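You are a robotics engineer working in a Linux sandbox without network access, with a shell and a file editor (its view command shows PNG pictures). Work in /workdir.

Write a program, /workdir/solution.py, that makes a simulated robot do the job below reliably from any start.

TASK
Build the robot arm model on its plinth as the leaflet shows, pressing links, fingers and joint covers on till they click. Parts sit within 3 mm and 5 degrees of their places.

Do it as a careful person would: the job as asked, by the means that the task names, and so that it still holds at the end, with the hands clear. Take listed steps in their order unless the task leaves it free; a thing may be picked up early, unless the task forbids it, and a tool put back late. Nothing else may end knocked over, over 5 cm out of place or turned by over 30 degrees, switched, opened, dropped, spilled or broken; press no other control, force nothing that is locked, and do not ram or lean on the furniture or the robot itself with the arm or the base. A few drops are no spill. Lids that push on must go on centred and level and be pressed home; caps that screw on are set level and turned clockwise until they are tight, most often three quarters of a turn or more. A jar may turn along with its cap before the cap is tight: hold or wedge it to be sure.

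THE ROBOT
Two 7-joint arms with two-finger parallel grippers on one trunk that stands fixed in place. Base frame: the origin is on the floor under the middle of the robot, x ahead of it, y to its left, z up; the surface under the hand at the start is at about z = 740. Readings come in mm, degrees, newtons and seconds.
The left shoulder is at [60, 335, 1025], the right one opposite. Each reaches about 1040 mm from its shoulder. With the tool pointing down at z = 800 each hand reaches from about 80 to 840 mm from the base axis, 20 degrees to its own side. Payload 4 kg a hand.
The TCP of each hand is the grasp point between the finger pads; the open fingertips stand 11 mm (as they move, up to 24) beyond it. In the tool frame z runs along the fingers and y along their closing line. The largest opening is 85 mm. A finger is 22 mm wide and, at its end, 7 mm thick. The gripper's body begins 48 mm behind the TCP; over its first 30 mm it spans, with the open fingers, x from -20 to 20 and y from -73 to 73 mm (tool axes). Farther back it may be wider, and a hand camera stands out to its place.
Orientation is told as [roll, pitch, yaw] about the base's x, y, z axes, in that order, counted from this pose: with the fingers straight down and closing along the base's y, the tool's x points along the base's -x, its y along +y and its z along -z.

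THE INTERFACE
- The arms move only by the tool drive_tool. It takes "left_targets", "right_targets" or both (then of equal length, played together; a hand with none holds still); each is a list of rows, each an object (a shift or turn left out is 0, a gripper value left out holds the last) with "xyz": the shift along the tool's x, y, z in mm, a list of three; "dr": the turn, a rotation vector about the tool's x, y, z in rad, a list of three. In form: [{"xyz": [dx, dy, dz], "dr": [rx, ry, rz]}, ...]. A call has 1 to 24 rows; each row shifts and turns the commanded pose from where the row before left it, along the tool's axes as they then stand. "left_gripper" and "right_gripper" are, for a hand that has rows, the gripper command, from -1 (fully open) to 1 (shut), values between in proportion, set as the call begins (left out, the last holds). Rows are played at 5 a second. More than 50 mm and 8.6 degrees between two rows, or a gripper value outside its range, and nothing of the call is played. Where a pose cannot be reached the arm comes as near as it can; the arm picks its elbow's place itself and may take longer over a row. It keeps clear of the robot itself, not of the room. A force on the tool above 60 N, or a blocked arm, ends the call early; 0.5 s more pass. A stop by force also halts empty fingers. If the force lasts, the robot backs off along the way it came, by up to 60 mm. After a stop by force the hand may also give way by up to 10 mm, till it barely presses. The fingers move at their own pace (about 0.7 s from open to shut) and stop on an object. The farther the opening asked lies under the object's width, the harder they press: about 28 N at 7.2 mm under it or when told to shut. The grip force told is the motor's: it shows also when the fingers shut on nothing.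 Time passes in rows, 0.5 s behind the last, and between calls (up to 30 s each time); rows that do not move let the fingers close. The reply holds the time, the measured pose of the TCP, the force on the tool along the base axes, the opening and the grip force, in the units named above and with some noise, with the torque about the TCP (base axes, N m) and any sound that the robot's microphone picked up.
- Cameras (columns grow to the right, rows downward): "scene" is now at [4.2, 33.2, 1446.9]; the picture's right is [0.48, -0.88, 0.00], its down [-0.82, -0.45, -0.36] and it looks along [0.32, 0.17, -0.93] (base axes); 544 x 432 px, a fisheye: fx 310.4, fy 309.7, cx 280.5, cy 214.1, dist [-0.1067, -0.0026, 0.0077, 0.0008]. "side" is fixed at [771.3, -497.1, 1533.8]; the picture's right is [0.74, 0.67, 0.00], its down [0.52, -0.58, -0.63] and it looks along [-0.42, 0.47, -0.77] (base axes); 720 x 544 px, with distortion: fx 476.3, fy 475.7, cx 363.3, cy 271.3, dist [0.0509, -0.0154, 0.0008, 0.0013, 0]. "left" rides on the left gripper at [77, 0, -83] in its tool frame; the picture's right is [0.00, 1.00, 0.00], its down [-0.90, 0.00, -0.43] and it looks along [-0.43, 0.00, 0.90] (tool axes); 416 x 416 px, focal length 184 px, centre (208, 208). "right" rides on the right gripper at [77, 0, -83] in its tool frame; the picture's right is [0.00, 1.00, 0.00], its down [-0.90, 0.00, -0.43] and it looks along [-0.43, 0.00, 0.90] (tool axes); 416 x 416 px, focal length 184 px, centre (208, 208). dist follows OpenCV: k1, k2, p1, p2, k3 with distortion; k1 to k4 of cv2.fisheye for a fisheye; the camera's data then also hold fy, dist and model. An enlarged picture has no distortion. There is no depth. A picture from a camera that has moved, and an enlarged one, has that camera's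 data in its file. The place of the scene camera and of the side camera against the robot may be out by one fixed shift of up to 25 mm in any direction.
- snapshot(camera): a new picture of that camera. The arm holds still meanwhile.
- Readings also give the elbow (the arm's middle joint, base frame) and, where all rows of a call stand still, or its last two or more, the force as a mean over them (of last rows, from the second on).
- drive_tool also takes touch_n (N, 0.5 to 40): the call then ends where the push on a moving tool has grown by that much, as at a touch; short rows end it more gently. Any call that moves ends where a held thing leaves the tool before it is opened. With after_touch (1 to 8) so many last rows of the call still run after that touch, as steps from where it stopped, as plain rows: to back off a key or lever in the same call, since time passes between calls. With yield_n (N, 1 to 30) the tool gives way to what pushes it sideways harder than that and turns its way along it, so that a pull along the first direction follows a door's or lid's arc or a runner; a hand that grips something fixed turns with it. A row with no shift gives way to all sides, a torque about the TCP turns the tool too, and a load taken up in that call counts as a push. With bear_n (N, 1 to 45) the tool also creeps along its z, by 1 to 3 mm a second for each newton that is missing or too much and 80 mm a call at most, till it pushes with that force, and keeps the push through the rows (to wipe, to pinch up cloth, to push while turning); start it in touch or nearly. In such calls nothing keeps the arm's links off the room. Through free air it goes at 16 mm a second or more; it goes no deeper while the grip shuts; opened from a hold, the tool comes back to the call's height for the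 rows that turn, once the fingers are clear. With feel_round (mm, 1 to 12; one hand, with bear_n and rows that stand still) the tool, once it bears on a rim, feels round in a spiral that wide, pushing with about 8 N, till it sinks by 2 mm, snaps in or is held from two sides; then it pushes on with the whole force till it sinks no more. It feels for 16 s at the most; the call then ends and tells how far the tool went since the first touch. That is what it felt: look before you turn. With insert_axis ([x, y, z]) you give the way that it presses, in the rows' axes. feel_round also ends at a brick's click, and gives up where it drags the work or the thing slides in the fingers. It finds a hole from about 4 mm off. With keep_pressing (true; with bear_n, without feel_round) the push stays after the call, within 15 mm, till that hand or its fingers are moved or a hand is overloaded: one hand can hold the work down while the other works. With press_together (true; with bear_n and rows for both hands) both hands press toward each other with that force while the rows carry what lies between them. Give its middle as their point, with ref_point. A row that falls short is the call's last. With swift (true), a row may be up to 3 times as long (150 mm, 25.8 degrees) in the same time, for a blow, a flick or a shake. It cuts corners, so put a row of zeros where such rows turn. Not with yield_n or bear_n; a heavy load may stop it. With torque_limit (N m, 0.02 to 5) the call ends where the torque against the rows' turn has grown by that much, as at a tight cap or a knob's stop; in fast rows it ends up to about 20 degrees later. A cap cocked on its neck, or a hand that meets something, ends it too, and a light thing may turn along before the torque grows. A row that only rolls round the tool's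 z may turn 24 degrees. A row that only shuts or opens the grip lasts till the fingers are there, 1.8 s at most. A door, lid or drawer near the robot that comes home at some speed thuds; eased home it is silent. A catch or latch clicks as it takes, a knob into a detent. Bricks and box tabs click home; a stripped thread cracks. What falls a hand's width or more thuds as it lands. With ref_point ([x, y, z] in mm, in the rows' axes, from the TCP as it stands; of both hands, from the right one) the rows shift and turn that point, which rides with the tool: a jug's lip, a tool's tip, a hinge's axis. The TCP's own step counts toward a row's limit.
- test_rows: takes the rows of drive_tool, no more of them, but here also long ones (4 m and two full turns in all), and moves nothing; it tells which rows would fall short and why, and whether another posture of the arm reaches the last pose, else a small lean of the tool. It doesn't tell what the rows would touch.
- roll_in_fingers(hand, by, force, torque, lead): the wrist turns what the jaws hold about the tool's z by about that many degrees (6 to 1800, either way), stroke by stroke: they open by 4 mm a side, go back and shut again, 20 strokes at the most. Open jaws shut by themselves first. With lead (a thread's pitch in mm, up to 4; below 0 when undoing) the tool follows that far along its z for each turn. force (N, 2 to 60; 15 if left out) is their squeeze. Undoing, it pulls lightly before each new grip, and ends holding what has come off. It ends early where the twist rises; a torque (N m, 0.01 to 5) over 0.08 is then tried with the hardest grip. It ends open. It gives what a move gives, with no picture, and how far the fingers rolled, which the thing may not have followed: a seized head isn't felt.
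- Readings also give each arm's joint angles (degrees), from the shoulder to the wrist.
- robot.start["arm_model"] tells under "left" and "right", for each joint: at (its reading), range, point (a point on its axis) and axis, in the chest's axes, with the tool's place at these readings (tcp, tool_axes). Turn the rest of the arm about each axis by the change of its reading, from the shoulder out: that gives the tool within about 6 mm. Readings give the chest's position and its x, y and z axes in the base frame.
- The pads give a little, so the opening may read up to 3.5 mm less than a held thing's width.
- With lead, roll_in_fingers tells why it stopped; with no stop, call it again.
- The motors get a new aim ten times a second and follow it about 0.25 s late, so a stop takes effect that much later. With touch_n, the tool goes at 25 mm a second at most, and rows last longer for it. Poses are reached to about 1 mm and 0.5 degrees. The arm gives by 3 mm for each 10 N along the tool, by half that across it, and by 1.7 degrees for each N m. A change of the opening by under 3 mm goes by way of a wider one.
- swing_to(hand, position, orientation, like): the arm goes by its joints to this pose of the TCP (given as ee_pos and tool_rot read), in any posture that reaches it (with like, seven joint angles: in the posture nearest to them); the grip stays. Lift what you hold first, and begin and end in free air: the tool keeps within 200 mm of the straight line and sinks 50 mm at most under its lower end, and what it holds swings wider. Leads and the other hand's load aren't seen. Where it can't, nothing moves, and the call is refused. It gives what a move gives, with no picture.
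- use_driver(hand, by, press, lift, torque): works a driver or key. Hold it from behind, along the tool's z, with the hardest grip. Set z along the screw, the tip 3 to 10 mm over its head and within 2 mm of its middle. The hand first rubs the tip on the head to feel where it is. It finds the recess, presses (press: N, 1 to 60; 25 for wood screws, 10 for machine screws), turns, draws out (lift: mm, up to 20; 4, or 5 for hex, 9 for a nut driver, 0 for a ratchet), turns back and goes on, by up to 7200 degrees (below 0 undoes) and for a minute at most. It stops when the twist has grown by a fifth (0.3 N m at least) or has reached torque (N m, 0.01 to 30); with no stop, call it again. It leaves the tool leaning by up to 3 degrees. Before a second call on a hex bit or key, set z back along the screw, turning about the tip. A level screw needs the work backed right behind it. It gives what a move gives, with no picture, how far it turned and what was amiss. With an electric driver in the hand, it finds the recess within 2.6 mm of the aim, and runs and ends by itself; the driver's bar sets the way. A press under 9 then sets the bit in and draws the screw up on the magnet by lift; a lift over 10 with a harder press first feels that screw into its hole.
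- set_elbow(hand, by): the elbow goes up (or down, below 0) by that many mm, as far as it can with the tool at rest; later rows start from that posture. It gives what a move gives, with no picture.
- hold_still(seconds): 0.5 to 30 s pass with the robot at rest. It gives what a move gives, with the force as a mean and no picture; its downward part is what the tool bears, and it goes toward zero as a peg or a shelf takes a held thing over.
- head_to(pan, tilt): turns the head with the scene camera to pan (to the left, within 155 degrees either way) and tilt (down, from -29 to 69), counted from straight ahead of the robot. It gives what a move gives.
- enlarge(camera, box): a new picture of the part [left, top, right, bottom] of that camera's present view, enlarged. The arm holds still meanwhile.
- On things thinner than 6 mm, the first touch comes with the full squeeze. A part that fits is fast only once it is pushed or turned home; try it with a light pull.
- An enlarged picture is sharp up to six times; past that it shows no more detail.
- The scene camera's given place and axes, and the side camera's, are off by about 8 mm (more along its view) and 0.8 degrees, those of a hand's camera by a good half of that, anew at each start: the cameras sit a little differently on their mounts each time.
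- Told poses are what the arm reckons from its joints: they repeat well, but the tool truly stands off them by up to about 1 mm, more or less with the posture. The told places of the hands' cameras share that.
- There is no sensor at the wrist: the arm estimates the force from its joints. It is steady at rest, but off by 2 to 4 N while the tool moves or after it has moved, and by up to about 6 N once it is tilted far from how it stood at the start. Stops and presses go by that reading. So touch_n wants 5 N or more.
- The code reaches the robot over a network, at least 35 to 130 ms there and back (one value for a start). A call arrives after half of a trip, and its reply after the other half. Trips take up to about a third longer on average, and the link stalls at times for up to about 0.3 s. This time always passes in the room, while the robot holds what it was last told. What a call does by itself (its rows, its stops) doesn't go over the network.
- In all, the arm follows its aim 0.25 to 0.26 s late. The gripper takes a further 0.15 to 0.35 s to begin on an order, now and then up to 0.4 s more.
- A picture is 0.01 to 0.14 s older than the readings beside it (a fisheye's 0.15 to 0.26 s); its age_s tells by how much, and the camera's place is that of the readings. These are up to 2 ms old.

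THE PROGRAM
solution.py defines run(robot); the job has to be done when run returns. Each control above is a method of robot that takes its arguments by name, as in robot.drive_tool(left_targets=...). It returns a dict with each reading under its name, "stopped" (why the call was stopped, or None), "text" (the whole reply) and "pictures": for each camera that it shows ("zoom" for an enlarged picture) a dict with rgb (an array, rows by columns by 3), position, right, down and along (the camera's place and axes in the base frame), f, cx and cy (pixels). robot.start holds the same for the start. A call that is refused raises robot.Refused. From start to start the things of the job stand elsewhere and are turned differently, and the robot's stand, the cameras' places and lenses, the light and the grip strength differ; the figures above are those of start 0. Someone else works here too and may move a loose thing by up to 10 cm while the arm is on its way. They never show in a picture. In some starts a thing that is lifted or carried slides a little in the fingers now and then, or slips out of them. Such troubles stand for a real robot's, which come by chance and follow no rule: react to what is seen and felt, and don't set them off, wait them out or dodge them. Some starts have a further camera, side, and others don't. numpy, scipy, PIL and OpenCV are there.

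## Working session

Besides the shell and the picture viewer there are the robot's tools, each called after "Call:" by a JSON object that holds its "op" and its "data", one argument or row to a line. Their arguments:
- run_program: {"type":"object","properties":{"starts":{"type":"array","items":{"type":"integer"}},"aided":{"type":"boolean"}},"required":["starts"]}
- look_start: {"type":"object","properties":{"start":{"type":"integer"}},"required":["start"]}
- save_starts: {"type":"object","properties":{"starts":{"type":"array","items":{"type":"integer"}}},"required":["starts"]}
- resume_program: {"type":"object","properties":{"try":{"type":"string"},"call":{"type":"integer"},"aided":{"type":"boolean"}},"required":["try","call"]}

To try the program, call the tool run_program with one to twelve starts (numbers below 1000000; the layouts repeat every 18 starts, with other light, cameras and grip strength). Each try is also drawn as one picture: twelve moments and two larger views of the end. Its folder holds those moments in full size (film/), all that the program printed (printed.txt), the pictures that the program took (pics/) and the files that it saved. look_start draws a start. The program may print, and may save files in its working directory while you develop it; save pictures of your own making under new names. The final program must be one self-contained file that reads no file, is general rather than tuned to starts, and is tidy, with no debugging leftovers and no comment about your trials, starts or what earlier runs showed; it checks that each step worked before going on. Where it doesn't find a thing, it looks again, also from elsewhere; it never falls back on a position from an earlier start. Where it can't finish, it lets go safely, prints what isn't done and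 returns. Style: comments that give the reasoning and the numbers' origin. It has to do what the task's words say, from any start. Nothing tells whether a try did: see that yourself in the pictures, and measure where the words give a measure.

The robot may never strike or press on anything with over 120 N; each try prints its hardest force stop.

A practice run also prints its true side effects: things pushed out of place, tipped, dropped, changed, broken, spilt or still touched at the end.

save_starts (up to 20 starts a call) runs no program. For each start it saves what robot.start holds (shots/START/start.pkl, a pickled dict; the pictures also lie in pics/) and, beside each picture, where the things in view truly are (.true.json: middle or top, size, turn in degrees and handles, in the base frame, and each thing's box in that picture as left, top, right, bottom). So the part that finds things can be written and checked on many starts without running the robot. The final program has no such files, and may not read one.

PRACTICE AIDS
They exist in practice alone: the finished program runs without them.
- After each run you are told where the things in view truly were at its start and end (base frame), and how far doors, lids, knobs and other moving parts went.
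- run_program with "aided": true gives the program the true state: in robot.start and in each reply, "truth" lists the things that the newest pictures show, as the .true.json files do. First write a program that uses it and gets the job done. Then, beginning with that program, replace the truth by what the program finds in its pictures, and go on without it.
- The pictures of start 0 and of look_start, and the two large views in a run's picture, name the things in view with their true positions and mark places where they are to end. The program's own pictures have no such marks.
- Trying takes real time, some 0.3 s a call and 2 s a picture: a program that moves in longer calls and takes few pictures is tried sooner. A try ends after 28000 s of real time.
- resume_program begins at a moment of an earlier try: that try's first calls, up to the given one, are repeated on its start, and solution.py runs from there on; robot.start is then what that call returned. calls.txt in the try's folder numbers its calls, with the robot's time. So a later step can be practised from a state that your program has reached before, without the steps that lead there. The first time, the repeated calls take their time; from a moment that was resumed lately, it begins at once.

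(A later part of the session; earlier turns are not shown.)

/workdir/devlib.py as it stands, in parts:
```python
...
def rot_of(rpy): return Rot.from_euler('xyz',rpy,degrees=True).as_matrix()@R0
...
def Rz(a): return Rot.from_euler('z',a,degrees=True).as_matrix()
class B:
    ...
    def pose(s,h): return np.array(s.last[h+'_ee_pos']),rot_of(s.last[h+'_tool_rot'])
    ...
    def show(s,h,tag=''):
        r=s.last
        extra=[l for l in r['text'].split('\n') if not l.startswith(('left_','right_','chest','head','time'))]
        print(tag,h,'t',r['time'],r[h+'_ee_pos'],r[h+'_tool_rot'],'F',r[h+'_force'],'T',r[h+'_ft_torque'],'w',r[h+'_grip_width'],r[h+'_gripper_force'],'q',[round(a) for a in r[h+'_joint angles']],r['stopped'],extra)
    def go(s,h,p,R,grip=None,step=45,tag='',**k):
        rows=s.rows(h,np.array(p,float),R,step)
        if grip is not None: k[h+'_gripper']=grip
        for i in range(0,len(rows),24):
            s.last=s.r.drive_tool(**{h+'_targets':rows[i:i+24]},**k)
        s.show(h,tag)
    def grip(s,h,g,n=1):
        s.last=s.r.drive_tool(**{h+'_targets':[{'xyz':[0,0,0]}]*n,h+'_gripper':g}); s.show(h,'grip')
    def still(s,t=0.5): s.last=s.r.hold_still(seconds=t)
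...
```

View /workdir/tmp/a.png

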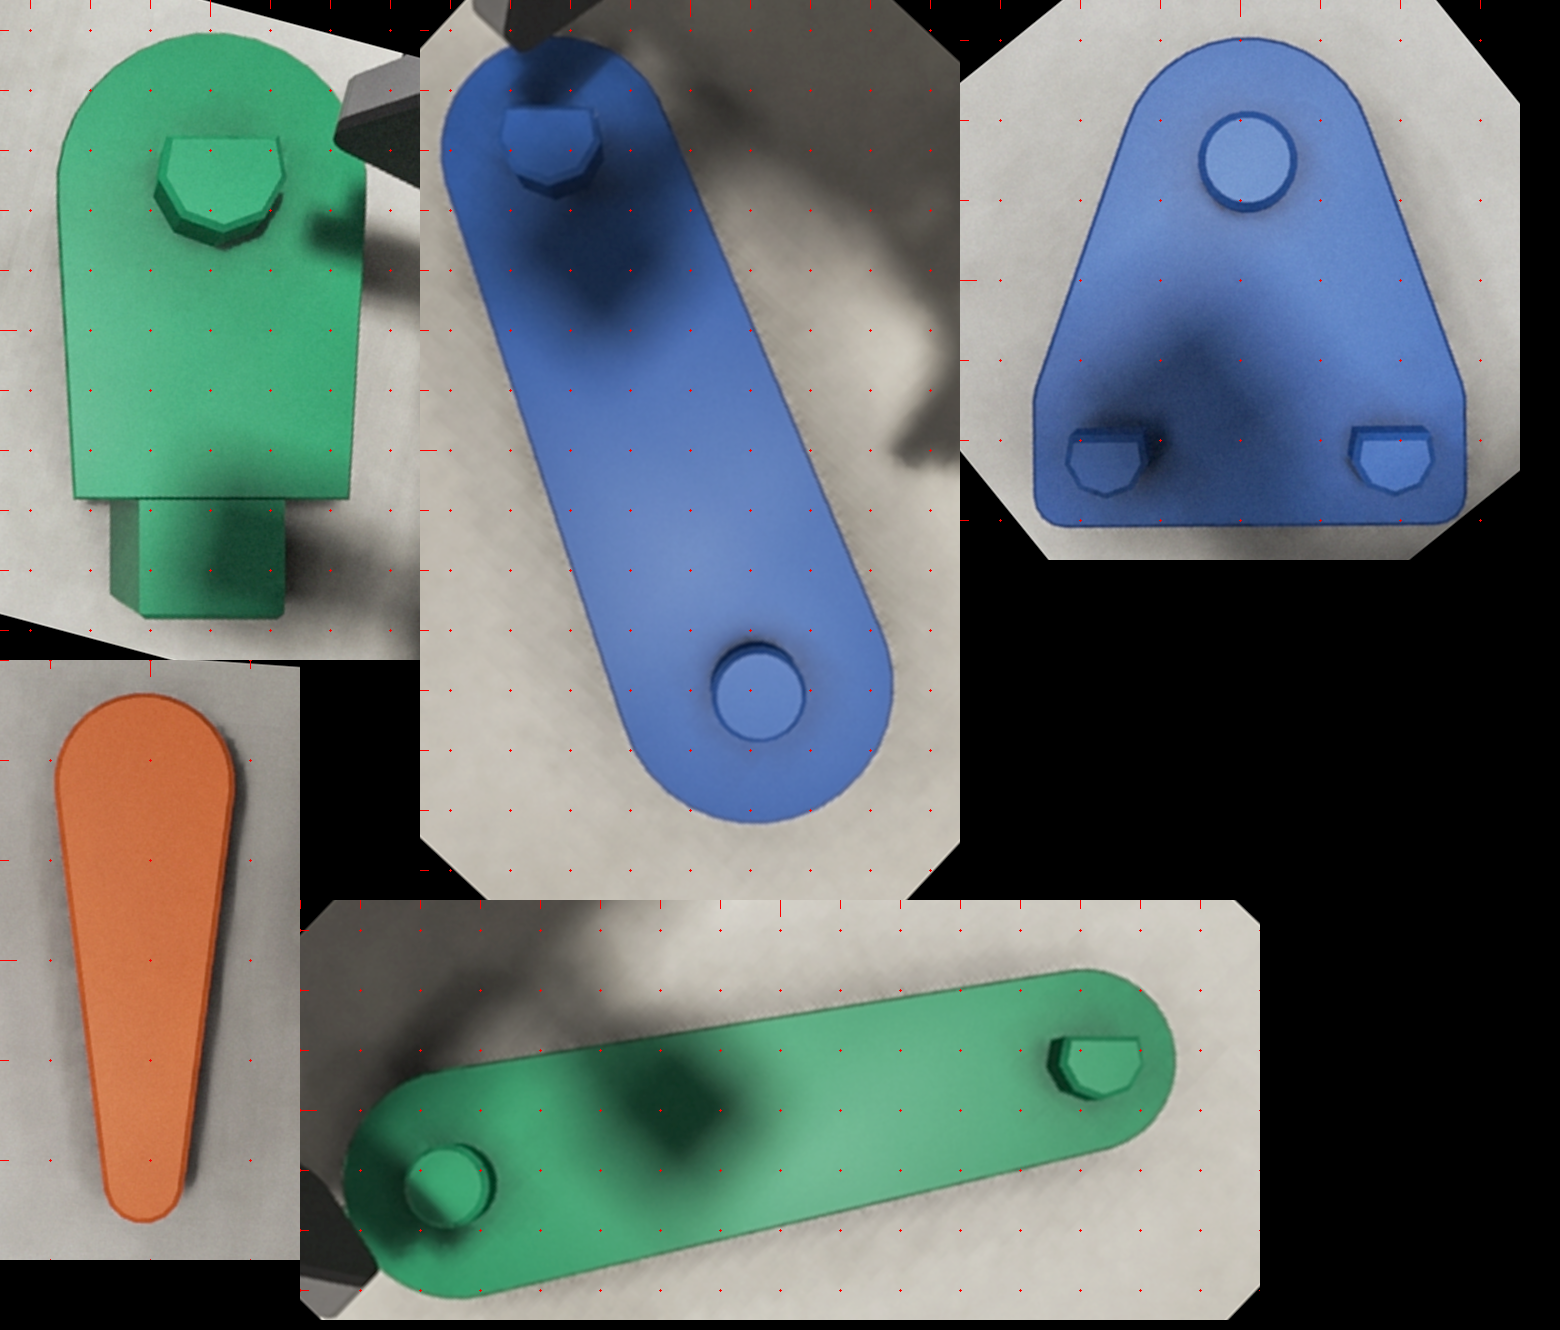

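```bash
cd /workdir
python3 - <<'EOF'
s=open('/workdir/devlib.py').read()
s=s.replace("extra=[l for l in r['text'].split('\\n') if not l.startswith(('left_','right_','chest','head','time'))]","extra=[l[:200] for l in r['text'].split('\\n') if not l.startswith(('left_','right_','chest','head','time','left joints','right joints','stopped','stops so','hardest','tru'))]")
s=s.replace("r['stopped'],extra)","(r['stopped'] or '')[:70],extra or '',{k:v for k,v in r.items() if 'sound' in k or 'heard' in k} or '')")
s+='''
def tip(w): return np.interp(w,[0,20,40,60,85],[23.9,24,22.6,19.1,11.2])
def g_of(w): return float(1-2*min(w,85)/85)
'''
open('/workdir/devlib.py','w').write(s)
EOF
cat devlib.py > solution.py; cat >> solution.py <<'EOF'
def run(robot):
    b=B(robot); h='left'
    b.go('right',[400,-450,1080],rot_of([0,0,0]))
    def T(name,k=0):
        th=robot.snapshot(camera='side')['truth']
        th=th['things'] if isinstance(th,dict) else th
        t=[t for t in th if t['name']==name][k]; print(t)
        return np.array(t['centre']),t['yaw']
    def wr(y): return (y+60)%360-60
    def turn(p,yaw):
        cur=wr(b.last[h+'_tool_rot'][2]); n=int(abs(yaw-cur)//120)+1
        for i in range(1,n+1): b.go(h,p,rot_of([0,0,cur+(yaw-cur)*i/n]))
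    def fit(name,k,grip,gy,w,sock,tn,peg,zface,plen):
        c,y=T(name,k); g=c+Rz(y)@[*grip,0]; yaw=wr(y+gy); R=rot_of([0,0,yaw])
        turn([g[0],g[1],880],yaw)
        c,y=T(name,k); g=c+Rz(y)@[*grip,0]; yaw=wr(y+gy); R=rot_of([0,0,yaw])
        turn([g[0],g[1],880],yaw)
        b.go(h,[g[0],g[1],742+tip(w)],R,step=25,grip=g_of(w+16)); b.go(h,[g[0],g[1],742+tip(w)],R); b.still()
        b.grip(h,1); z0=b.pose(h)[0][2]
        b.go(h,[g[0],g[1],880],R); b.still(1); b.show(h,'lifted')
        c,y=T(tn); g=c+Rz(y)@(np.array([*peg,0])+[*grip,0]-np.array([*sock,0])); yaw=wr(y+gy); R=rot_of([0,0,yaw])
        turn([g[0],g[1],880],yaw)
        zs=z0+zface
        for i in range(2): b.go(h,[g[0],g[1],zs+plen+3],R,step=25); b.still()
        b.last=robot.drive_tool(left_targets=[{'xyz':[0,0,0]}]*24,bear_n=8,feel_round=5); b.show(h,'feel, seat z=%.1f'%zs)
        for i in range(14):
            b.last=robot.drive_tool(left_targets=[{'xyz':[0,0,1]}]+[{'xyz':[0,0,0]}]*2); r=b.last
            print('   gap %.1f'%(r['left_ee_pos'][2]-zs),r['left_force'],[l for l in r['text'].split('\n') if 'click' in l or 'hear' in l or 'sound' in l])
            if r['left_force'][2]>35: break
        print(list(b.last))
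        p,R=b.pose(h)
        b.go(h,p+[0,0,10],R,step=5); b.still(1); b.show(h,'pull'); T(name,k); T(tn)
        b.go(h,p+[0,0,1],R,step=5)
        b.grip(h,g_of(w+16)); b.go(h,p+[0,0,100],R)
    fit('medium joint cover',0,(0,0),180,32,(0,0),'forearm link',(-52,-9),14,8)
    fit('gripper body',0,(0,0),0,61,(0,14.5),'forearm link',(56,13),14,9)
    fit('upper arm link',0,(15.5,-44),21+90,48,(15.5,-44),'shoulder post',(0,23),20,11)
EOF
```

```text
(no output)
```

Call:
{"op": "run_program", "data": {
  "starts": [0],
  "aided": true
}}

```text
start 0: the program ran to its end; ended at 175 s after 120 calls; force stops 0; side effects: none; picture: runs/005_start0/film.png
truly, at the start (base frame, mm): model plinth middle [476.0, 7.0, 753.0], turned -89.0 degrees; shoulder post middle [599.0, -57.0, 755.0], turned 15.0 degrees; upper arm link middle [349.0, 302.0, 753.0], turned -47.0 degrees; forearm link middle [330.0, 85.0, 752.0], turned -136.0 degrees; gripper body middle [302.0, -147.0, 751.0], turned 51.0 degrees; gripper finger middle [690.0, -250.0, 746.0], turned -21.0 degrees; gripper finger middle [346.0, -299.0, 746.0], turned -86.0 degrees; large joint cover middle [250.0, -321.0, 746.0], turned 21.0 degrees; medium joint cover middle [457.0, -121.0, 746.0], turned 99.0 degrees; small joint cover middle [481.0, -234.0, 746.0], turned -62.0 degrees; robot model leaflet middle [765.0, 7.0, 873.0], turned -92.0 degrees
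truly, at the end (base frame, mm): model plinth middle [476.0, 7.0, 753.0], turned -89.0 degrees; shoulder post middle [595.0, -53.0, 755.0], turned 15.0 degrees; upper arm link middle [564.0, 8.0, 777.0], turned 15.0 degrees; forearm link middle [331.0, 83.0, 752.0], turned -138.0 degrees; gripper body middle [289.0, 46.0, 765.0], turned -137.0 degrees; gripper finger middle [690.0, -250.0, 746.0], turned -21.0 degrees; gripper finger middle [346.0, -299.0, 746.0], turned -86.0 degrees; large joint cover middle [250.0, -321.0, 746.0], turned 21.0 degrees; medium joint cover middle [364.0, 125.0, 760.0], turned -137.0 degrees; small joint cover middle [481.0, -234.0, 746.0], turned -62.0 degrees; robot model leaflet middle [765.0, 7.0, 873.0], turned -92.0 degrees; orange t-shirt middle [453.0, -516.0, 756.0], its own corners (two of the hem, then the upper outer ends) [[313.0, -607.0, 742.0], [425.0, -479.0, 741.0], [474.0, -484.0, 745.0], [256.0, -537.0, 749.0]], the middle of its top edge [442.0, -410.0, 743.0], 33% lying open
7] F [1.1, 2.4, -0.5] T [-0.26, 0.06, 0.07] w 47.7 28.0 q [34, 54, 0, 52, 0, 74, 20]   
 left t 129.0 [593.4, -34.4, 798.5] [0.3, -0.2, 126.2] F [0.2, 1.1, 1.0] T [-0.07, -0.03, 0.02] w 47.7 27.7 q [34, 59, -1, 55, 0, 66, 20]   
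 left t 130.9 [593.3, -34.8, 797.4] [-0.2, 0.0, 126.1] F [1.0, 2.2, -0.2] T [-0.13, 0.14, 0.09] w 47.7 28.0 q [34, 59, 0, 56, 1, 65, 19]   
feel, seat z=784.1 left t 150.2 [588.4, -31.8, 785.7] [0.0, 0.2, 125.9] F [1.6, -2.3, 6.5] T [0.04, 0.39, 0.07] w 47.7 27.4 q [34, 59, -1, 58, 1, 62, 19]  ['the left tool went since the first touch: [-4.8, 2.2, -0.1]'] 
   gap 1.6 [2.0, -1.9, 6.8] []
   gap 1.6 [1.6, -1.2, 8.4] []
   gap 1.6 [0.9, -0.9, 9.8] []
   gap 1.5 [0.5, -0.5, 11.4] []
   gap 1.5 [0.0, -0.4, 13.3] []
   gap 1.5 [0.6, 0.2, 14.3] []
   gap 1.5 [0.3, 1.0, 15.8] []
   gap 1.4 [0.0, 1.0, 17.3] []
   gap 1.2 [-0.8, 1.8, 19.0] []
   gap 1.2 [-1.2, 2.6, 20.1] []
   gap 1.1 [-0.6, 1.1, 21.0] []
   gap 1.1 [-1.4, 1.7, 22.5] []
   gap -2.6 [-0.6, 1.0, 19.0] []
   gap -2.6 [-0.7, 1.7, 19.8] []
['stopped', 'text', 'time', 'left_ee_pos', 'left_tool_rot', 'left_force', 'left_mean force', 'left_ft_torque', 'left_grip_width', 'left_gripper_force', 'left_joint angles', 'left_elbow', 'right_ee_pos', 'right_tool_rot', 'right_force', 'right_mean force', 'right_ft_torque', 'right_grip_width', 'right_gripper_force', 'right_joint angles', 'right_elbow', "left joints allow a turn about the tool's z of", 'chest position', 'chest axes', 'head pan, tilt', 'truth', 'pictures']
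 left t 168.6 [590.4, -31.1, 781.8] [-0.3, 0.3, 126.0] F [2.8, -0.6, 7.3] T [-0.08, 0.16, 0.03] w 48.0 27.1 q [34, 59, -1, 59, 1, 62, 19]   
pull left t 170.2 [590.3, -31.0, 781.8] [-0.3, 0.3, 126.0] F [2.3, -0.2, 7.6] T [-0.09, 0.07, 0.03] w 48.0 27.7 q [34, 59, -1, 59, 1, 62, 19]   
{'name': 'upper arm link', 'centre': [564.0, 8.0, 777.0], 'size': [79.0, 136.0, 26.0], 'yaw': 15.0, 'tilt': 4, 'foot_top_z': [759.0, 795.0]}
{'name': 'shoulder post', 'centre': [595.0, -53.0, 755.0], 'size': [52.0, 98.0, 31.0], 'yaw': 15.0, 'tilt': 0, 'foot_top_z': [740.0, 771.0]}
 left t 171.4 [590.3, -31.0, 781.8] [-0.3, 0.2, 126.0] F [2.0, 0.8, 6.9] T [-0.07, 0.15, -0.01] w 47.7 27.6 q [34, 60, -1, 58, 1, 62, 19]   
grip left t 173.0 [590.2, -30.9, 781.8] [-0.3, 0.3, 126.0] F [1.8, 0.7, -0.2] T [0.1, 0.28, -0.03] w 64.0 0.2 q [34, 59, -1, 59, 1, 62, 19]   
 left t 175.0 [590.3, -31.2, 875.8] [-0.3, 0.1, 126.0] F [1.5, 1.7, 0.8] T [-0.12, 0.14, 0.01] w 64.0 0.1 q [34, 54, -1, 53, 1, 74, 19]
```

```bash
cd /workdir; cut -c1-230 runs/005_start0/printed.txt | grep -v "^ left" | head -64
```

```text
 right t 2.0 [399.8, -450.3, 1080.0] [0.2, -0.1, 0.0] F [-2.2, -0.2, 1.1] T [-0.04, -0.29, -0.13] w 85.1 0.1 q [-76, 34, -95, 91, 34, 92, 161]   
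{'name': 'medium joint cover', 'centre': [457.0, -121.0, 746.0], 'size': [32.0, 32.0, 11.0], 'yaw': 99.0, 'tilt': 0, 'foot_top_z': [740.0, 751.0]}
{'name': 'medium joint cover', 'centre': [457.0, -121.0, 746.0], 'size': [32.0, 32.0, 11.0], 'yaw': 99.0, 'tilt': 0, 'foot_top_z': [740.0, 751.0]}
grip left t 17.3 [457.4, -120.1, 764.3] [0.4, 0.0, -81.3] F [0.9, 0.8, 0.7] T [-0.03, 0.08, 0.01] w 32.0 28.0 q [62, 58, 28, 72, -28, 57, -129]   
lifted left t 21.0 [457.7, -122.3, 879.8] [0.0, 0.3, -80.8] F [1.1, -0.2, 0.8] T [0.16, 0.15, 0.03] w 32.0 27.2 q [63, 50, 31, 65, -24, 71, -133]   
{'name': 'forearm link', 'centre': [330.0, 85.0, 752.0], 'size': [144.0, 58.0, 23.0], 'yaw': -136.0, 'tilt': 0, 'foot_top_z': [740.0, 763.0]}
feel, seat z=778.3 left t 37.1 [361.3, 126.6, 778.3] [0.1, -0.2, 43.8] F [3.1, 2.2, 0.3] T [-0.29, 0.43, 0.04] w 32.0 27.4 q [20, 36, -18, 121, 25, 27, 78] stopped in row 15 (left hand): it sank and bears again, or is held fro ['t
   gap -0.1 [2.2, 2.6, 3.1] []
   gap -0.1 [1.8, 2.6, 5.5] []
   gap -0.1 [1.2, 2.9, 7.8] []
   gap -0.1 [0.9, 3.3, 10.1] []
   gap -0.1 [0.4, 3.5, 12.7] []
   gap -0.1 [0.1, 3.8, 15.4] []
   gap -0.4 [-0.7, 4.1, 17.1] []
   gap -0.8 [-0.8, 3.7, 18.1] []
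   gap -0.8 [-1.2, 3.8, 21.2] []
   gap -0.8 [-1.7, 3.8, 23.9] []
   gap -0.8 [-2.2, 4.1, 26.6] []
   gap -0.8 [-2.8, 4.9, 28.8] []
   gap -0.9 [-3.2, 5.4, 30.9] []
   gap -1.3 [-2.8, 4.2, 32.7] []
['stopped', 'text', 'time', 'left_ee_pos', 'left_tool_rot', 'left_force', 'left_mean force', 'left_ft_torque', 'left_grip_width', 'left_gripper_force', 'left_joint angles', 'left_elbow', 'right_ee_pos', 'right_tool_rot', 'right_fo
pull left t 57.5 [362.2, 126.0, 777.1] [-0.1, -0.2, 43.8] F [1.2, 1.5, 8.3] T [-0.27, 0.11, 0.04] w 32.0 28.2 q [21, 36, -18, 121, 25, 26, 78]   
{'name': 'medium joint cover', 'centre': [363.0, 127.0, 760.0], 'size': [32.0, 32.0, 11.0], 'yaw': -136.0, 'tilt': 0, 'foot_top_z': [754.0, 765.0]}
{'name': 'forearm link', 'centre': [331.0, 85.0, 751.0], 'size': [144.0, 58.0, 23.0], 'yaw': -137.0, 'tilt': 0, 'foot_top_z': [740.0, 763.0]}
grip left t 60.5 [362.1, 126.1, 777.2] [0.1, -0.2, 43.8] F [1.5, 2.1, 1.0] T [-0.25, 0.12, 0.07] w 48.0 0.2 q [20, 36, -18, 121, 25, 27, 78]   
{'name': 'gripper body', 'centre': [302.0, -147.0, 751.0], 'size': [54.0, 61.0, 22.0], 'yaw': 51.0, 'tilt': 0, 'foot_top_z': [740.0, 762.0]}
{'name': 'gripper body', 'centre': [302.0, -147.0, 751.0], 'size': [54.0, 61.0, 22.0], 'yaw': 51.0, 'tilt': 0, 'foot_top_z': [740.0, 762.0]}
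grip left t 70.6 [301.6, -146.6, 760.6] [0.0, 0.2, 50.7] F [1.5, 1.8, -0.5] T [-0.13, 0.29, 0.18] w 60.8 27.5 q [51, 51, -20, 87, 22, 45, 49]   
lifted left t 73.5 [301.8, -147.9, 880.0] [0.0, -0.4, 51.2] F [1.0, 0.4, -0.9] T [0.12, 0.2, -0.06] w 60.8 27.7 q [50, 42, -24, 81, 18, 61, 52]   
{'name': 'forearm link', 'centre': [331.0, 85.0, 752.0], 'size': [144.0, 58.0, 23.0], 'yaw': -137.0, 'tilt': 0, 'foot_top_z': [740.0, 763.0]}
feel, seat z=774.6 left t 86.1 [289.0, 47.6, 778.7] [-0.2, 0.1, -137.3] F [1.6, 0.0, 0.4] T [0.15, 0.19, 0.06] w 60.8 27.5 q [60, 34, 13, 122, -16, 26, -77] stopped in row 8 (left hand): it sank and bears again, or is held from ['
   gap 4.1 [0.5, 0.2, 2.3] []
   gap 4.0 [0.4, 0.6, 5.1] []
   gap 4.0 [0.3, 1.0, 7.6] []
   gap 4.0 [-0.1, 1.6, 10.1] []
   gap 4.0 [-0.3, 2.0, 12.7] []
   gap 3.9 [-0.3, 2.7, 15.1] []
   gap 3.7 [-0.1, 3.5, 17.2] []
   gap 3.1 [0.5, 4.8, 19.3] []
   gap 2.7 [0.4, 4.4, 21.0] []
   gap 2.3 [0.3, 4.4, 20.8] []
   gap 0.9 [0.5, 3.1, 20.1] []
   gap -0.5 [0.5, 3.7, 20.5] []
   gap -1.4 [-0.7, 2.9, 20.3] []
   gap -1.4 [-0.7, 2.9, 20.1] []
['stopped', 'text', 'time', 'left_ee_pos', 'left_tool_rot', 'left_force', 'left_mean force', 'left_ft_torque', 'left_grip_width', 'left_gripper_force', 'left_joint angles', 'left_elbow', 'right_ee_pos', 'right_tool_rot', 'right_fo
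pull left t 106.2 [289.1, 47.2, 774.3] [-0.2, 0.0, -137.3] F [0.7, 0.9, -1.3] T [-0.11, 0.05, 0.08] w 60.8 27.2 q [60, 35, 12, 122, -17, 25, -77]   
{'name': 'gripper body', 'centre': [289.0, 47.0, 766.0], 'size': [54.0, 61.0, 22.0], 'yaw': -137.0, 'tilt': 1, 'foot_top_z': [755.0, 778.0]}
{'name': 'forearm link', 'centre': [331.0, 84.0, 753.0], 'size': [144.0, 58.0, 23.0], 'yaw': -137.0, 'tilt': 1, 'foot_top_z': [741.0, 765.0]}
grip left t 108.7 [289.6, 46.2, 775.3] [-0.2, 0.0, -137.3] F [2.2, 1.9, -0.4] T [-0.09, 0.22, 0.05] w 77.1 0.0 q [60, 35, 13, 122, -17, 25, -77]   
{'name': 'upper arm link', 'centre': [349.0, 302.0, 753.0], 'size': [79.0, 136.0, 26.0], 'yaw': -47.0, 'tilt': 0, 'foot_top_z': [740.0, 766.0]}
{'name': 'upper arm link', 'centre': [349.0, 302.0, 753.0], 'size': [79.0, 136.0, 26.0], 'yaw': -47.0, 'tilt': 0, 'foot_top_z': [740.0, 766.0]}
grip left t 121.9 [328.0, 259.6, 764.1] [0.0, -0.1, 64.2] F [0.5, 2.6, 2.0] T [-0.27, 0.08, -0.15] w 47.7 27.6 q [9, 32, -7, 138, 21, 11, 80]   
lifted left t 124.7 [327.3, 261.0, 879.7] [0.0, -0.1, 64.2] F [2.4, 0.9, 0.2] T [0.01, 0.29, -0.1] w 48.0 28.2 q [-6, 13, -24, 130, 9, 38, 92]   
{'name': 'shoulder post', 'centre': [599.0, -57.0, 755.0], 'size': [52.0, 98.0, 31.0], 'yaw': 15.0, 'tilt': 0, 'foot_top_z': [740.0, 771.0]}
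feel, seat z=784.1 left t 150.2 [588.4, -31.8, 785.7] [0.0, 0.2, 125.9] F [1.6, -2.3, 6.5] T [0.04, 0.39, 0.07] w 47.7 27.4 q [34, 59, -1, 58, 1, 62, 19]  ['the left tool went since the first touch: [-4.8, 2.2, -0.1]'] 
   gap 1.6 [2.0, -1.9, 6.8] []
   gap 1.6 [1.6, -1.2, 8.4] []
   gap 1.6 [0.9, -0.9, 9.8] []
   gap 1.5 [0.5, -0.5, 11.4] []
   gap 1.5 [0.0, -0.4, 13.3] []
   gap 1.5 [0.6, 0.2, 14.3] []
   gap 1.5 [0.3, 1.0, 15.8] []
```

```bash
cd /workdir; grep "^feel" runs/005_start0/printed.txt | cut -c150-; grep -ci click runs/005_start0/printed.txt; ls runs/005_start0/film runs/005_start0/pics | tr '\n' ' '; sed -n '92,104p' runs/005_start0/calls.txt | tr '\n' ';'; python3 -c "
import cv2,numpy as np
im=cv2.imread('runs/005_start0/film.png'); print(im.shape); cv2.imwrite('tmp/a.png',im[600:])"
```

```text
7, 78] stopped in row 15 (left hand): it sank and bears again, or is held fro ['the left tool went since the first touch: [-0.8, -0.2, -4.7]', 'heard: snap'] {'heard': 'snap'}
6, -77] stopped in row 8 (left hand): it sank and bears again, or is held from ['the left tool went since the first touch: [0.1, 0.2, -0.6]', 'heard: snap'] {'heard': 'snap'}
 19]  ['the left tool went since the first touch: [-4.8, 2.2, -0.1]'] 
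0
runs/005_start0/film: 00_0s.png 01_11s.png 02_31s.png 03_43s.png 04_55s.png 05_67s.png 06_86s.png 07_99s.png 08_110s.png 09_123s.png 10_159s.png 11_175s.png  runs/005_start0/pics: 000_left.json 000_left.png 000_right.json 000_right.png 000_scene.json 000_scene.png 000_side.json 000_side.png 002_side.json 002_side.png 008_side.json 008_side.png 017_side.json 017_side.png 047_side.json 047_side.png 048_side.json 048_side.png 053_side.json 053_side.png 055_side.json 055_side.png 065_side.json 065_side.png 094_side.json 094_side.png 095_side.json 095_side.png 099_side.json 099_side.png 103_side.json 103_side.png 113_side.json 113_side.png 140_side.json 140_side.png 141_side.json 141_side.png 92 124.7 s hold_still;93 124.9 s snapshot;94 127.5 s drive_tool;95 129.0 s drive_tool;96 130.1 s hold_still;97 130.9 s drive_tool;98 132.1 s hold_still;99 150.2 s drive_tool;100 151.4 s drive_tool;101 152.7 s drive_tool;102 153.9 s drive_tool;103 155.2 s drive_tool;104 156.4 s drive_tool;(1000, 1280, 3)
```

View /workdir/tmp/a.png

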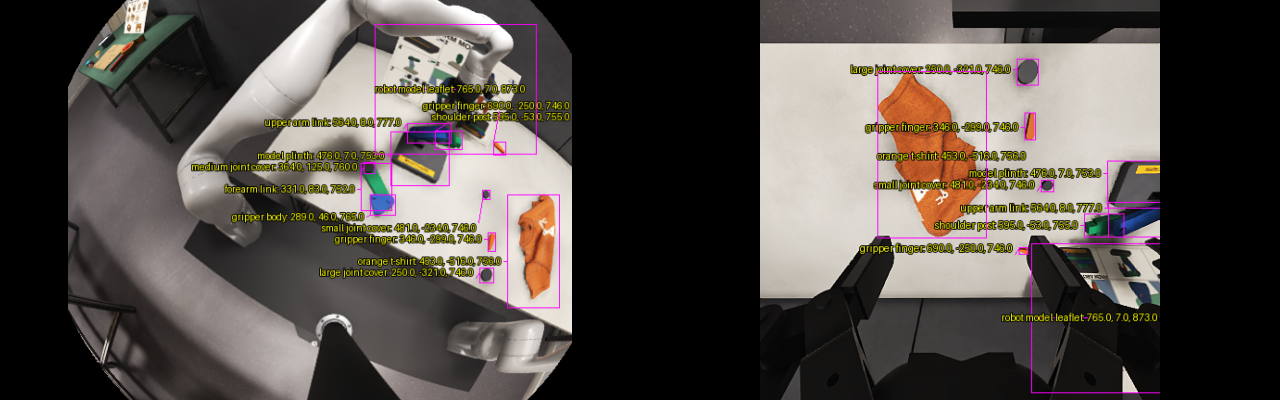

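```bash
cd /workdir; awk '{printf "%s:%s:%s ", $1,$2,substr($4,1,4)}' runs/005_start0/calls.txt | cut -c1-1300
cat devlib.py > solution.py; cat >> solution.py <<'EOF'
def run(robot):
    b=B(robot); h='left'
    b.show(h)
    n=0
    for i in range(40):
        b.last=robot.drive_tool(left_targets=[{'xyz':[0,0,0.7]}]+[{'xyz':[0,0,0]}]*2); r=b.last
        print(r['left_ee_pos'],r['left_mean force'],r.get('heard'))
        if r.get('heard') or n: n+=1
        if r['left_force'][2]>25 or n>2: break
    p,R=b.pose(h)
    b.go(h,p+[0,0,30],R,step=5); b.still(1); b.show(h,'pull')
    print([t for t in robot.snapshot(camera='side')['truth'] if t['name'][:4] in('fore','medi','grip')])
EOF
```

```text
1:2.0:driv 2:2.1:snap 3:5.2:driv 4:8.2:driv 5:11.3:driv 6:11.4:snap 7:12.2:driv 8:13.9:driv 9:14.8:driv 10:15.9:hold 11:17.3:driv 12:19.3:driv 13:21.0:hold 14:21.1:snap 15:24.8:driv 16:28.4:driv 17:30.6:driv 18:31.7:hold 19:32.6:driv 20:33.7:hold 21:37.1:driv 22:38.4:driv 23:39.7:driv 24:40.9:driv 25:42.1:driv 26:43.4:driv 27:44.7:driv 28:45.9:driv 29:47.1:driv 30:48.5:driv 31:49.8:driv 32:51.0:driv 33:52.3:driv 34:53.5:driv 35:54.8:driv 36:55.8:driv 37:57.5:hold 38:57.6:snap 39:57.7:snap 40:58.6:driv 41:60.5:driv 42:61.9:driv 43:62.0:snap 44:64.1:driv 45:64.2:snap 46:65.1:driv 47:66.7:driv 48:67.6:driv 49:68.7:hold 50:70.6:driv 51:71.9:driv 52:73.5:hold 53:73.6:snap 54:76.6:driv 55:79.5:driv 56:80.9:driv 57:82.0:hold 58:82.9:driv 59:84.0:hold 60:86.1:driv 61:87.4:driv 62:88.6:driv 63:89.9:driv 64:91.1:driv 65:92.3:driv 66:93.6:driv 67:94.8:driv 68:96.1:driv 69:97.3:driv 70:98.5:driv 71:99.8:driv 72:101.0:driv 73:102.3:driv 74:103.5:driv 75:104.6:driv 76:106.2:hold 77:106.4:snap 78:106.5:snap 79:107.4:driv 80:108.7:driv 81:110.1:driv 82:110.2:snap 83:112.9:driv 84:115.5:driv 85:115.6:snap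 86:116.5:driv 87:118.1:driv 88:119.0:driv 89:120.1:hold 90:121.9:driv 91:123.1:driv 92:124.7:hold 93:124.9:snap 94:127.5:driv 95:129.0:driv 96:130.1:hold 97:130.9:driv 98:132.1:hold 99:150.2:dri
```

Call:
{"op": "resume_program", "data": {
  "try": "runs/005_start0",
  "call": 20,
  "aided": true
}}

```text
start 0: the program ran to its end; ended at 61 s after 22 calls; force stops 0; side effects: model cover medium is still touched; picture: runs/006_start0/film.png
truly, at the start (base frame, mm): model plinth middle [476.0, 7.0, 753.0], turned -89.0 degrees; shoulder post middle [599.0, -57.0, 755.0], turned 15.0 degrees; upper arm link middle [349.0, 302.0, 753.0], turned -47.0 degrees; forearm link middle [330.0, 85.0, 752.0], turned -136.0 degrees; gripper body middle [302.0, -147.0, 751.0], turned 51.0 degrees; gripper finger middle [690.0, -250.0, 746.0], turned -21.0 degrees; gripper finger middle [346.0, -299.0, 746.0], turned -86.0 degrees; large joint cover middle [250.0, -321.0, 746.0], turned 21.0 degrees; medium joint cover middle [457.0, -121.0, 746.0], turned 99.0 degrees; small joint cover middle [481.0, -234.0, 746.0], turned -62.0 degrees; robot model leaflet middle [765.0, 7.0, 873.0], turned -92.0 degrees
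truly, at the end (base frame, mm): model plinth middle [476.0, 7.0, 753.0], turned -89.0 degrees; shoulder post middle [599.0, -57.0, 755.0], turned 15.0 degrees; upper arm link middle [349.0, 302.0, 753.0], turned -47.0 degrees; forearm link middle [331.0, 86.0, 779.0], turned -137.0 degrees; gripper body middle [302.0, -147.0, 751.0], turned 51.0 degrees; gripper finger middle [690.0, -250.0, 746.0], turned -21.0 degrees; gripper finger middle [346.0, -299.0, 746.0], turned -86.0 degrees; large joint cover middle [250.0, -321.0, 746.0], turned 21.0 degrees; medium joint cover middle [362.0, 128.0, 787.0], turned -136.0 degrees; small joint cover middle [481.0, -234.0, 746.0], turned -62.0 degrees; orange t-shirt middle [453.0, -516.0, 756.0], its own corners (two of the hem, then the upper outer ends) [[313.0, -607.0, 742.0], [425.0, -479.0, 741.0], [474.0, -484.0, 745.0], [256.0, -537.0, 749.0]], the middle of its top edge [442.0, -410.0, 743.0], 33% lying open; robot model leaflet middle [765.0, 7.0, 873.0], turned -92.0 degrees
 left t 33.7 [361.7, 126.8, 789.4] [-0.3, 0.2, 43.5] F [1.4, 1.5, 1.0] T [-0.1, 0.18, -0.09] w 32.0 28.0 q [19, 34, -20, 121, 24, 28, 80]   
[361.7, 126.8, 789.4] [1.38, 1.32, 1.03] None
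[361.7, 127.2, 788.3] [2.67, 1.77, 0.95] None
[361.6, 127.0, 787.1] [3.1, 2.3, 1.49] None
[361.7, 127.0, 787.1] [2.72, 2.45, 1.57] None
[361.8, 126.9, 786.3] [3.16, 1.35, 0.2] None
[361.9, 126.9, 785.4] [2.4, 1.27, 0.05] None
[361.9, 127.1, 784.3] [2.45, 0.97, 0.68] None
[361.9, 127.1, 784.3] [2.33, 0.69, 0.88] None
[361.7, 127.0, 783.5] [2.26, 0.5, 1.19] None
[361.6, 126.9, 783.1] [1.47, 0.44, 3.4] None
[361.5, 126.7, 782.4] [1.56, 0.26, 3.88] None
[361.6, 127.3, 781.8] [2.22, 0.0, 2.68] None
[361.7, 127.0, 780.4] [2.29, -0.12, 2.78] None
[361.7, 127.2, 779.8] [2.66, 0.75, 2.92] None
[361.9, 127.1, 779.5] [2.44, 1.49, 3.74] None
[361.8, 127.2, 779.4] [2.1, 1.93, 4.07] None
[361.7, 127.3, 778.5] [1.99, 1.96, 5.07] snap
[361.8, 127.2, 778.4] [1.97, 2.38, 7.21] None
[361.8, 127.2, 778.4] [2.02, 2.5, 7.39] None
 left t 59.4 [361.6, 127.4, 805.9] [-0.3, 0.1, 43.5] F [2.3, 1.1, -0.9] T [-0.02, 0.35, -0.03] w 32.0 27.9 q [17, 32, -22, 120, 22, 31, 81]   
pull left t 61.0 [361.6, 127.4, 805.8] [-0.3, 0.1, 43.5] F [1.8, 1.1, -0.5] T [-0.02, 0.27, -0.03] w 32.0 27.7 q [17, 32, -22, 120, 22, 31, 81]   
[{'name': 'forearm link', 'centre': [331.0, 86.0, 779.0], 'size': [144.0, 58.0, 23.0], 'yaw': -137.0, 'tilt': 1, 'foot_top_z': [767.0, 791.0]}, {'name': 'gripper body', 'centre': [302.0, -147.0, 751.0], 'size': [54.0, 61.0, 22.0], 'yaw': 51.0, 'tilt': 0, 'foot_top_z': [740.0, 762.0]}, {'name': 'gripper finger', 'centre': [690.0, -250.0, 746.0], 'size': [18.0, 53.0, 12.0], 'yaw': -21.0, 'tilt': 0, 'foot_top_z': [740.0, 752.0]}, {'name': 'gripper finger', 'centre': [346.0, -299.0, 746.0], 'size': [18.0, 53.0, 12.0], 'yaw': -86.0, 'tilt': 0, 'foot_top_z': [740.0, 752.0]}, {'name': 'medium joint cover', 'centre': [362.0, 128.0, 787.0], 'size': [32.0, 32.0, 11.0], 'yaw': -136.0, 'tilt':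 1, 'foot_top_z': [781.0, 793.0]}]
```

Call:
{"op": "resume_program", "data": {
  "try": "runs/005_start0",
  "call": 59,
  "aided": true
}}

```text
start 0: the program ran to its end; ended at 114 s after 24 calls; force stops 0; side effects: model hand is still touched; picture: runs/007_start0/film.png
truly, at the start (base frame, mm): model plinth middle [476.0, 7.0, 753.0], turned -89.0 degrees; shoulder post middle [599.0, -57.0, 755.0], turned 15.0 degrees; upper arm link middle [349.0, 302.0, 753.0], turned -47.0 degrees; forearm link middle [330.0, 85.0, 752.0], turned -136.0 degrees; gripper body middle [302.0, -147.0, 751.0], turned 51.0 degrees; gripper finger middle [690.0, -250.0, 746.0], turned -21.0 degrees; gripper finger middle [346.0, -299.0, 746.0], turned -86.0 degrees; large joint cover middle [250.0, -321.0, 746.0], turned 21.0 degrees; medium joint cover middle [457.0, -121.0, 746.0], turned 99.0 degrees; small joint cover middle [481.0, -234.0, 746.0], turned -62.0 degrees; robot model leaflet middle [765.0, 7.0, 873.0], turned -92.0 degrees
truly, at the end (base frame, mm): model plinth middle [476.0, 7.0, 753.0], turned -89.0 degrees; shoulder post middle [599.0, -57.0, 755.0], turned 15.0 degrees; upper arm link middle [349.0, 302.0, 753.0], turned -47.0 degrees; forearm link middle [331.0, 85.0, 779.0], turned -137.0 degrees; gripper body middle [288.0, 47.0, 792.0], turned -137.0 degrees; gripper finger middle [690.0, -250.0, 746.0], turned -21.0 degrees; gripper finger middle [346.0, -299.0, 746.0], turned -86.0 degrees; large joint cover middle [250.0, -321.0, 746.0], turned 21.0 degrees; medium joint cover middle [362.0, 127.0, 787.0], turned -137.0 degrees; small joint cover middle [481.0, -234.0, 746.0], turned -62.0 degrees;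 orange t-shirt middle [453.0, -516.0, 756.0], its own corners (two of the hem, then the upper outer ends) [[313.0, -607.0, 742.0], [425.0, -479.0, 741.0], [474.0, -484.0, 745.0], [256.0, -537.0, 749.0]], the middle of its top edge [442.0, -410.0, 743.0], 33% lying open
 left t 84.0 [288.7, 47.2, 787.1] [0.1, 0.1, -136.9] F [2.0, 1.2, -0.5] T [-0.13, 0.16, -0.11] w 60.8 27.9 q [61, 33, 14, 122, -16, 27, -78]   
[289.0, 47.4, 785.9] [1.42, 1.27, -0.16] None
[289.0, 47.4, 785.9] [1.42, 0.77, -0.41] None
[288.7, 47.3, 784.6] [1.57, 1.37, 0.39] None
[288.8, 47.4, 783.8] [1.72, 1.16, 0.43] None
[288.8, 47.3, 783.8] [1.89, 1.1, 0.39] None
[288.8, 47.2, 782.8] [1.56, 1.14, 0.76] None
[289.0, 47.4, 781.9] [1.79, 0.87, 1.75] None
[288.8, 47.5, 780.6] [1.91, 0.58, 1.06] None
[288.9, 47.4, 780.8] [2.32, 0.72, 0.77] None
[288.8, 47.5, 779.8] [2.33, 1.89, 1.33] None
[288.9, 47.4, 778.8] [2.49, 0.94, 1.41] None
[289.0, 47.4, 778.8] [2.46, 1.06, 1.12] None
[288.7, 47.3, 777.7] [3.06, 1.49, 0.94] None
[288.9, 47.5, 776.6] [3.46, 1.37, 0.55] None
[288.9, 47.5, 776.6] [3.13, 1.19, 0.28] None
[289.1, 47.4, 775.7] [2.94, 0.56, 0.25] None
[289.2, 47.3, 775.4] [2.28, 0.64, 1.64] None
[289.1, 47.4, 775.4] [2.46, 0.13, 1.69] None
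[288.9, 47.4, 774.4] [2.92, 0.67, 3.54] snap
[288.9, 47.4, 774.4] [2.54, 1.35, 6.0] None
[288.9, 47.4, 774.4] [2.55, 1.26, 5.96] None
 left t 112.1 [289.0, 47.8, 802.2] [0.1, 0.0, -136.9] F [1.4, 1.4, -3.0] T [-0.11, 0.17, -0.09] w 60.8 27.5 q [62, 31, 15, 122, -15, 29, -79]   
pull left t 113.7 [289.1, 47.9, 801.9] [0.1, 0.0, -136.9] F [1.2, 0.8, -2.5] T [-0.04, 0.13, -0.08] w 60.8 28.4 q [62, 31, 15, 122, -15, 29, -79]   
[{'name': 'forearm link', 'centre': [331.0, 85.0, 779.0], 'size': [144.0, 58.0, 23.0], 'yaw': -137.0, 'tilt': 0, 'foot_top_z': [767.0, 790.0]}, {'name': 'gripper body', 'centre': [288.0, 47.0, 792.0], 'size': [54.0, 61.0, 22.0], 'yaw': -137.0, 'tilt': 0, 'foot_top_z': [781.0, 803.0]}, {'name': 'gripper finger', 'centre': [690.0, -250.0, 746.0], 'size': [18.0, 53.0, 12.0], 'yaw': -21.0, 'tilt': 0, 'foot_top_z': [740.0, 752.0]}, {'name': 'gripper finger', 'centre': [346.0, -299.0, 746.0], 'size': [18.0, 53.0, 12.0], 'yaw': -86.0, 'tilt': 0, 'foot_top_z': [740.0, 752.0]}, {'name': 'medium joint cover', 'centre': [362.0, 127.0, 787.0], 'size': [32.0, 32.0, 11.0], 'yaw': -137.0, 'tilt': 0, 'foot_top_z': [781.0, 792.0]}]
```

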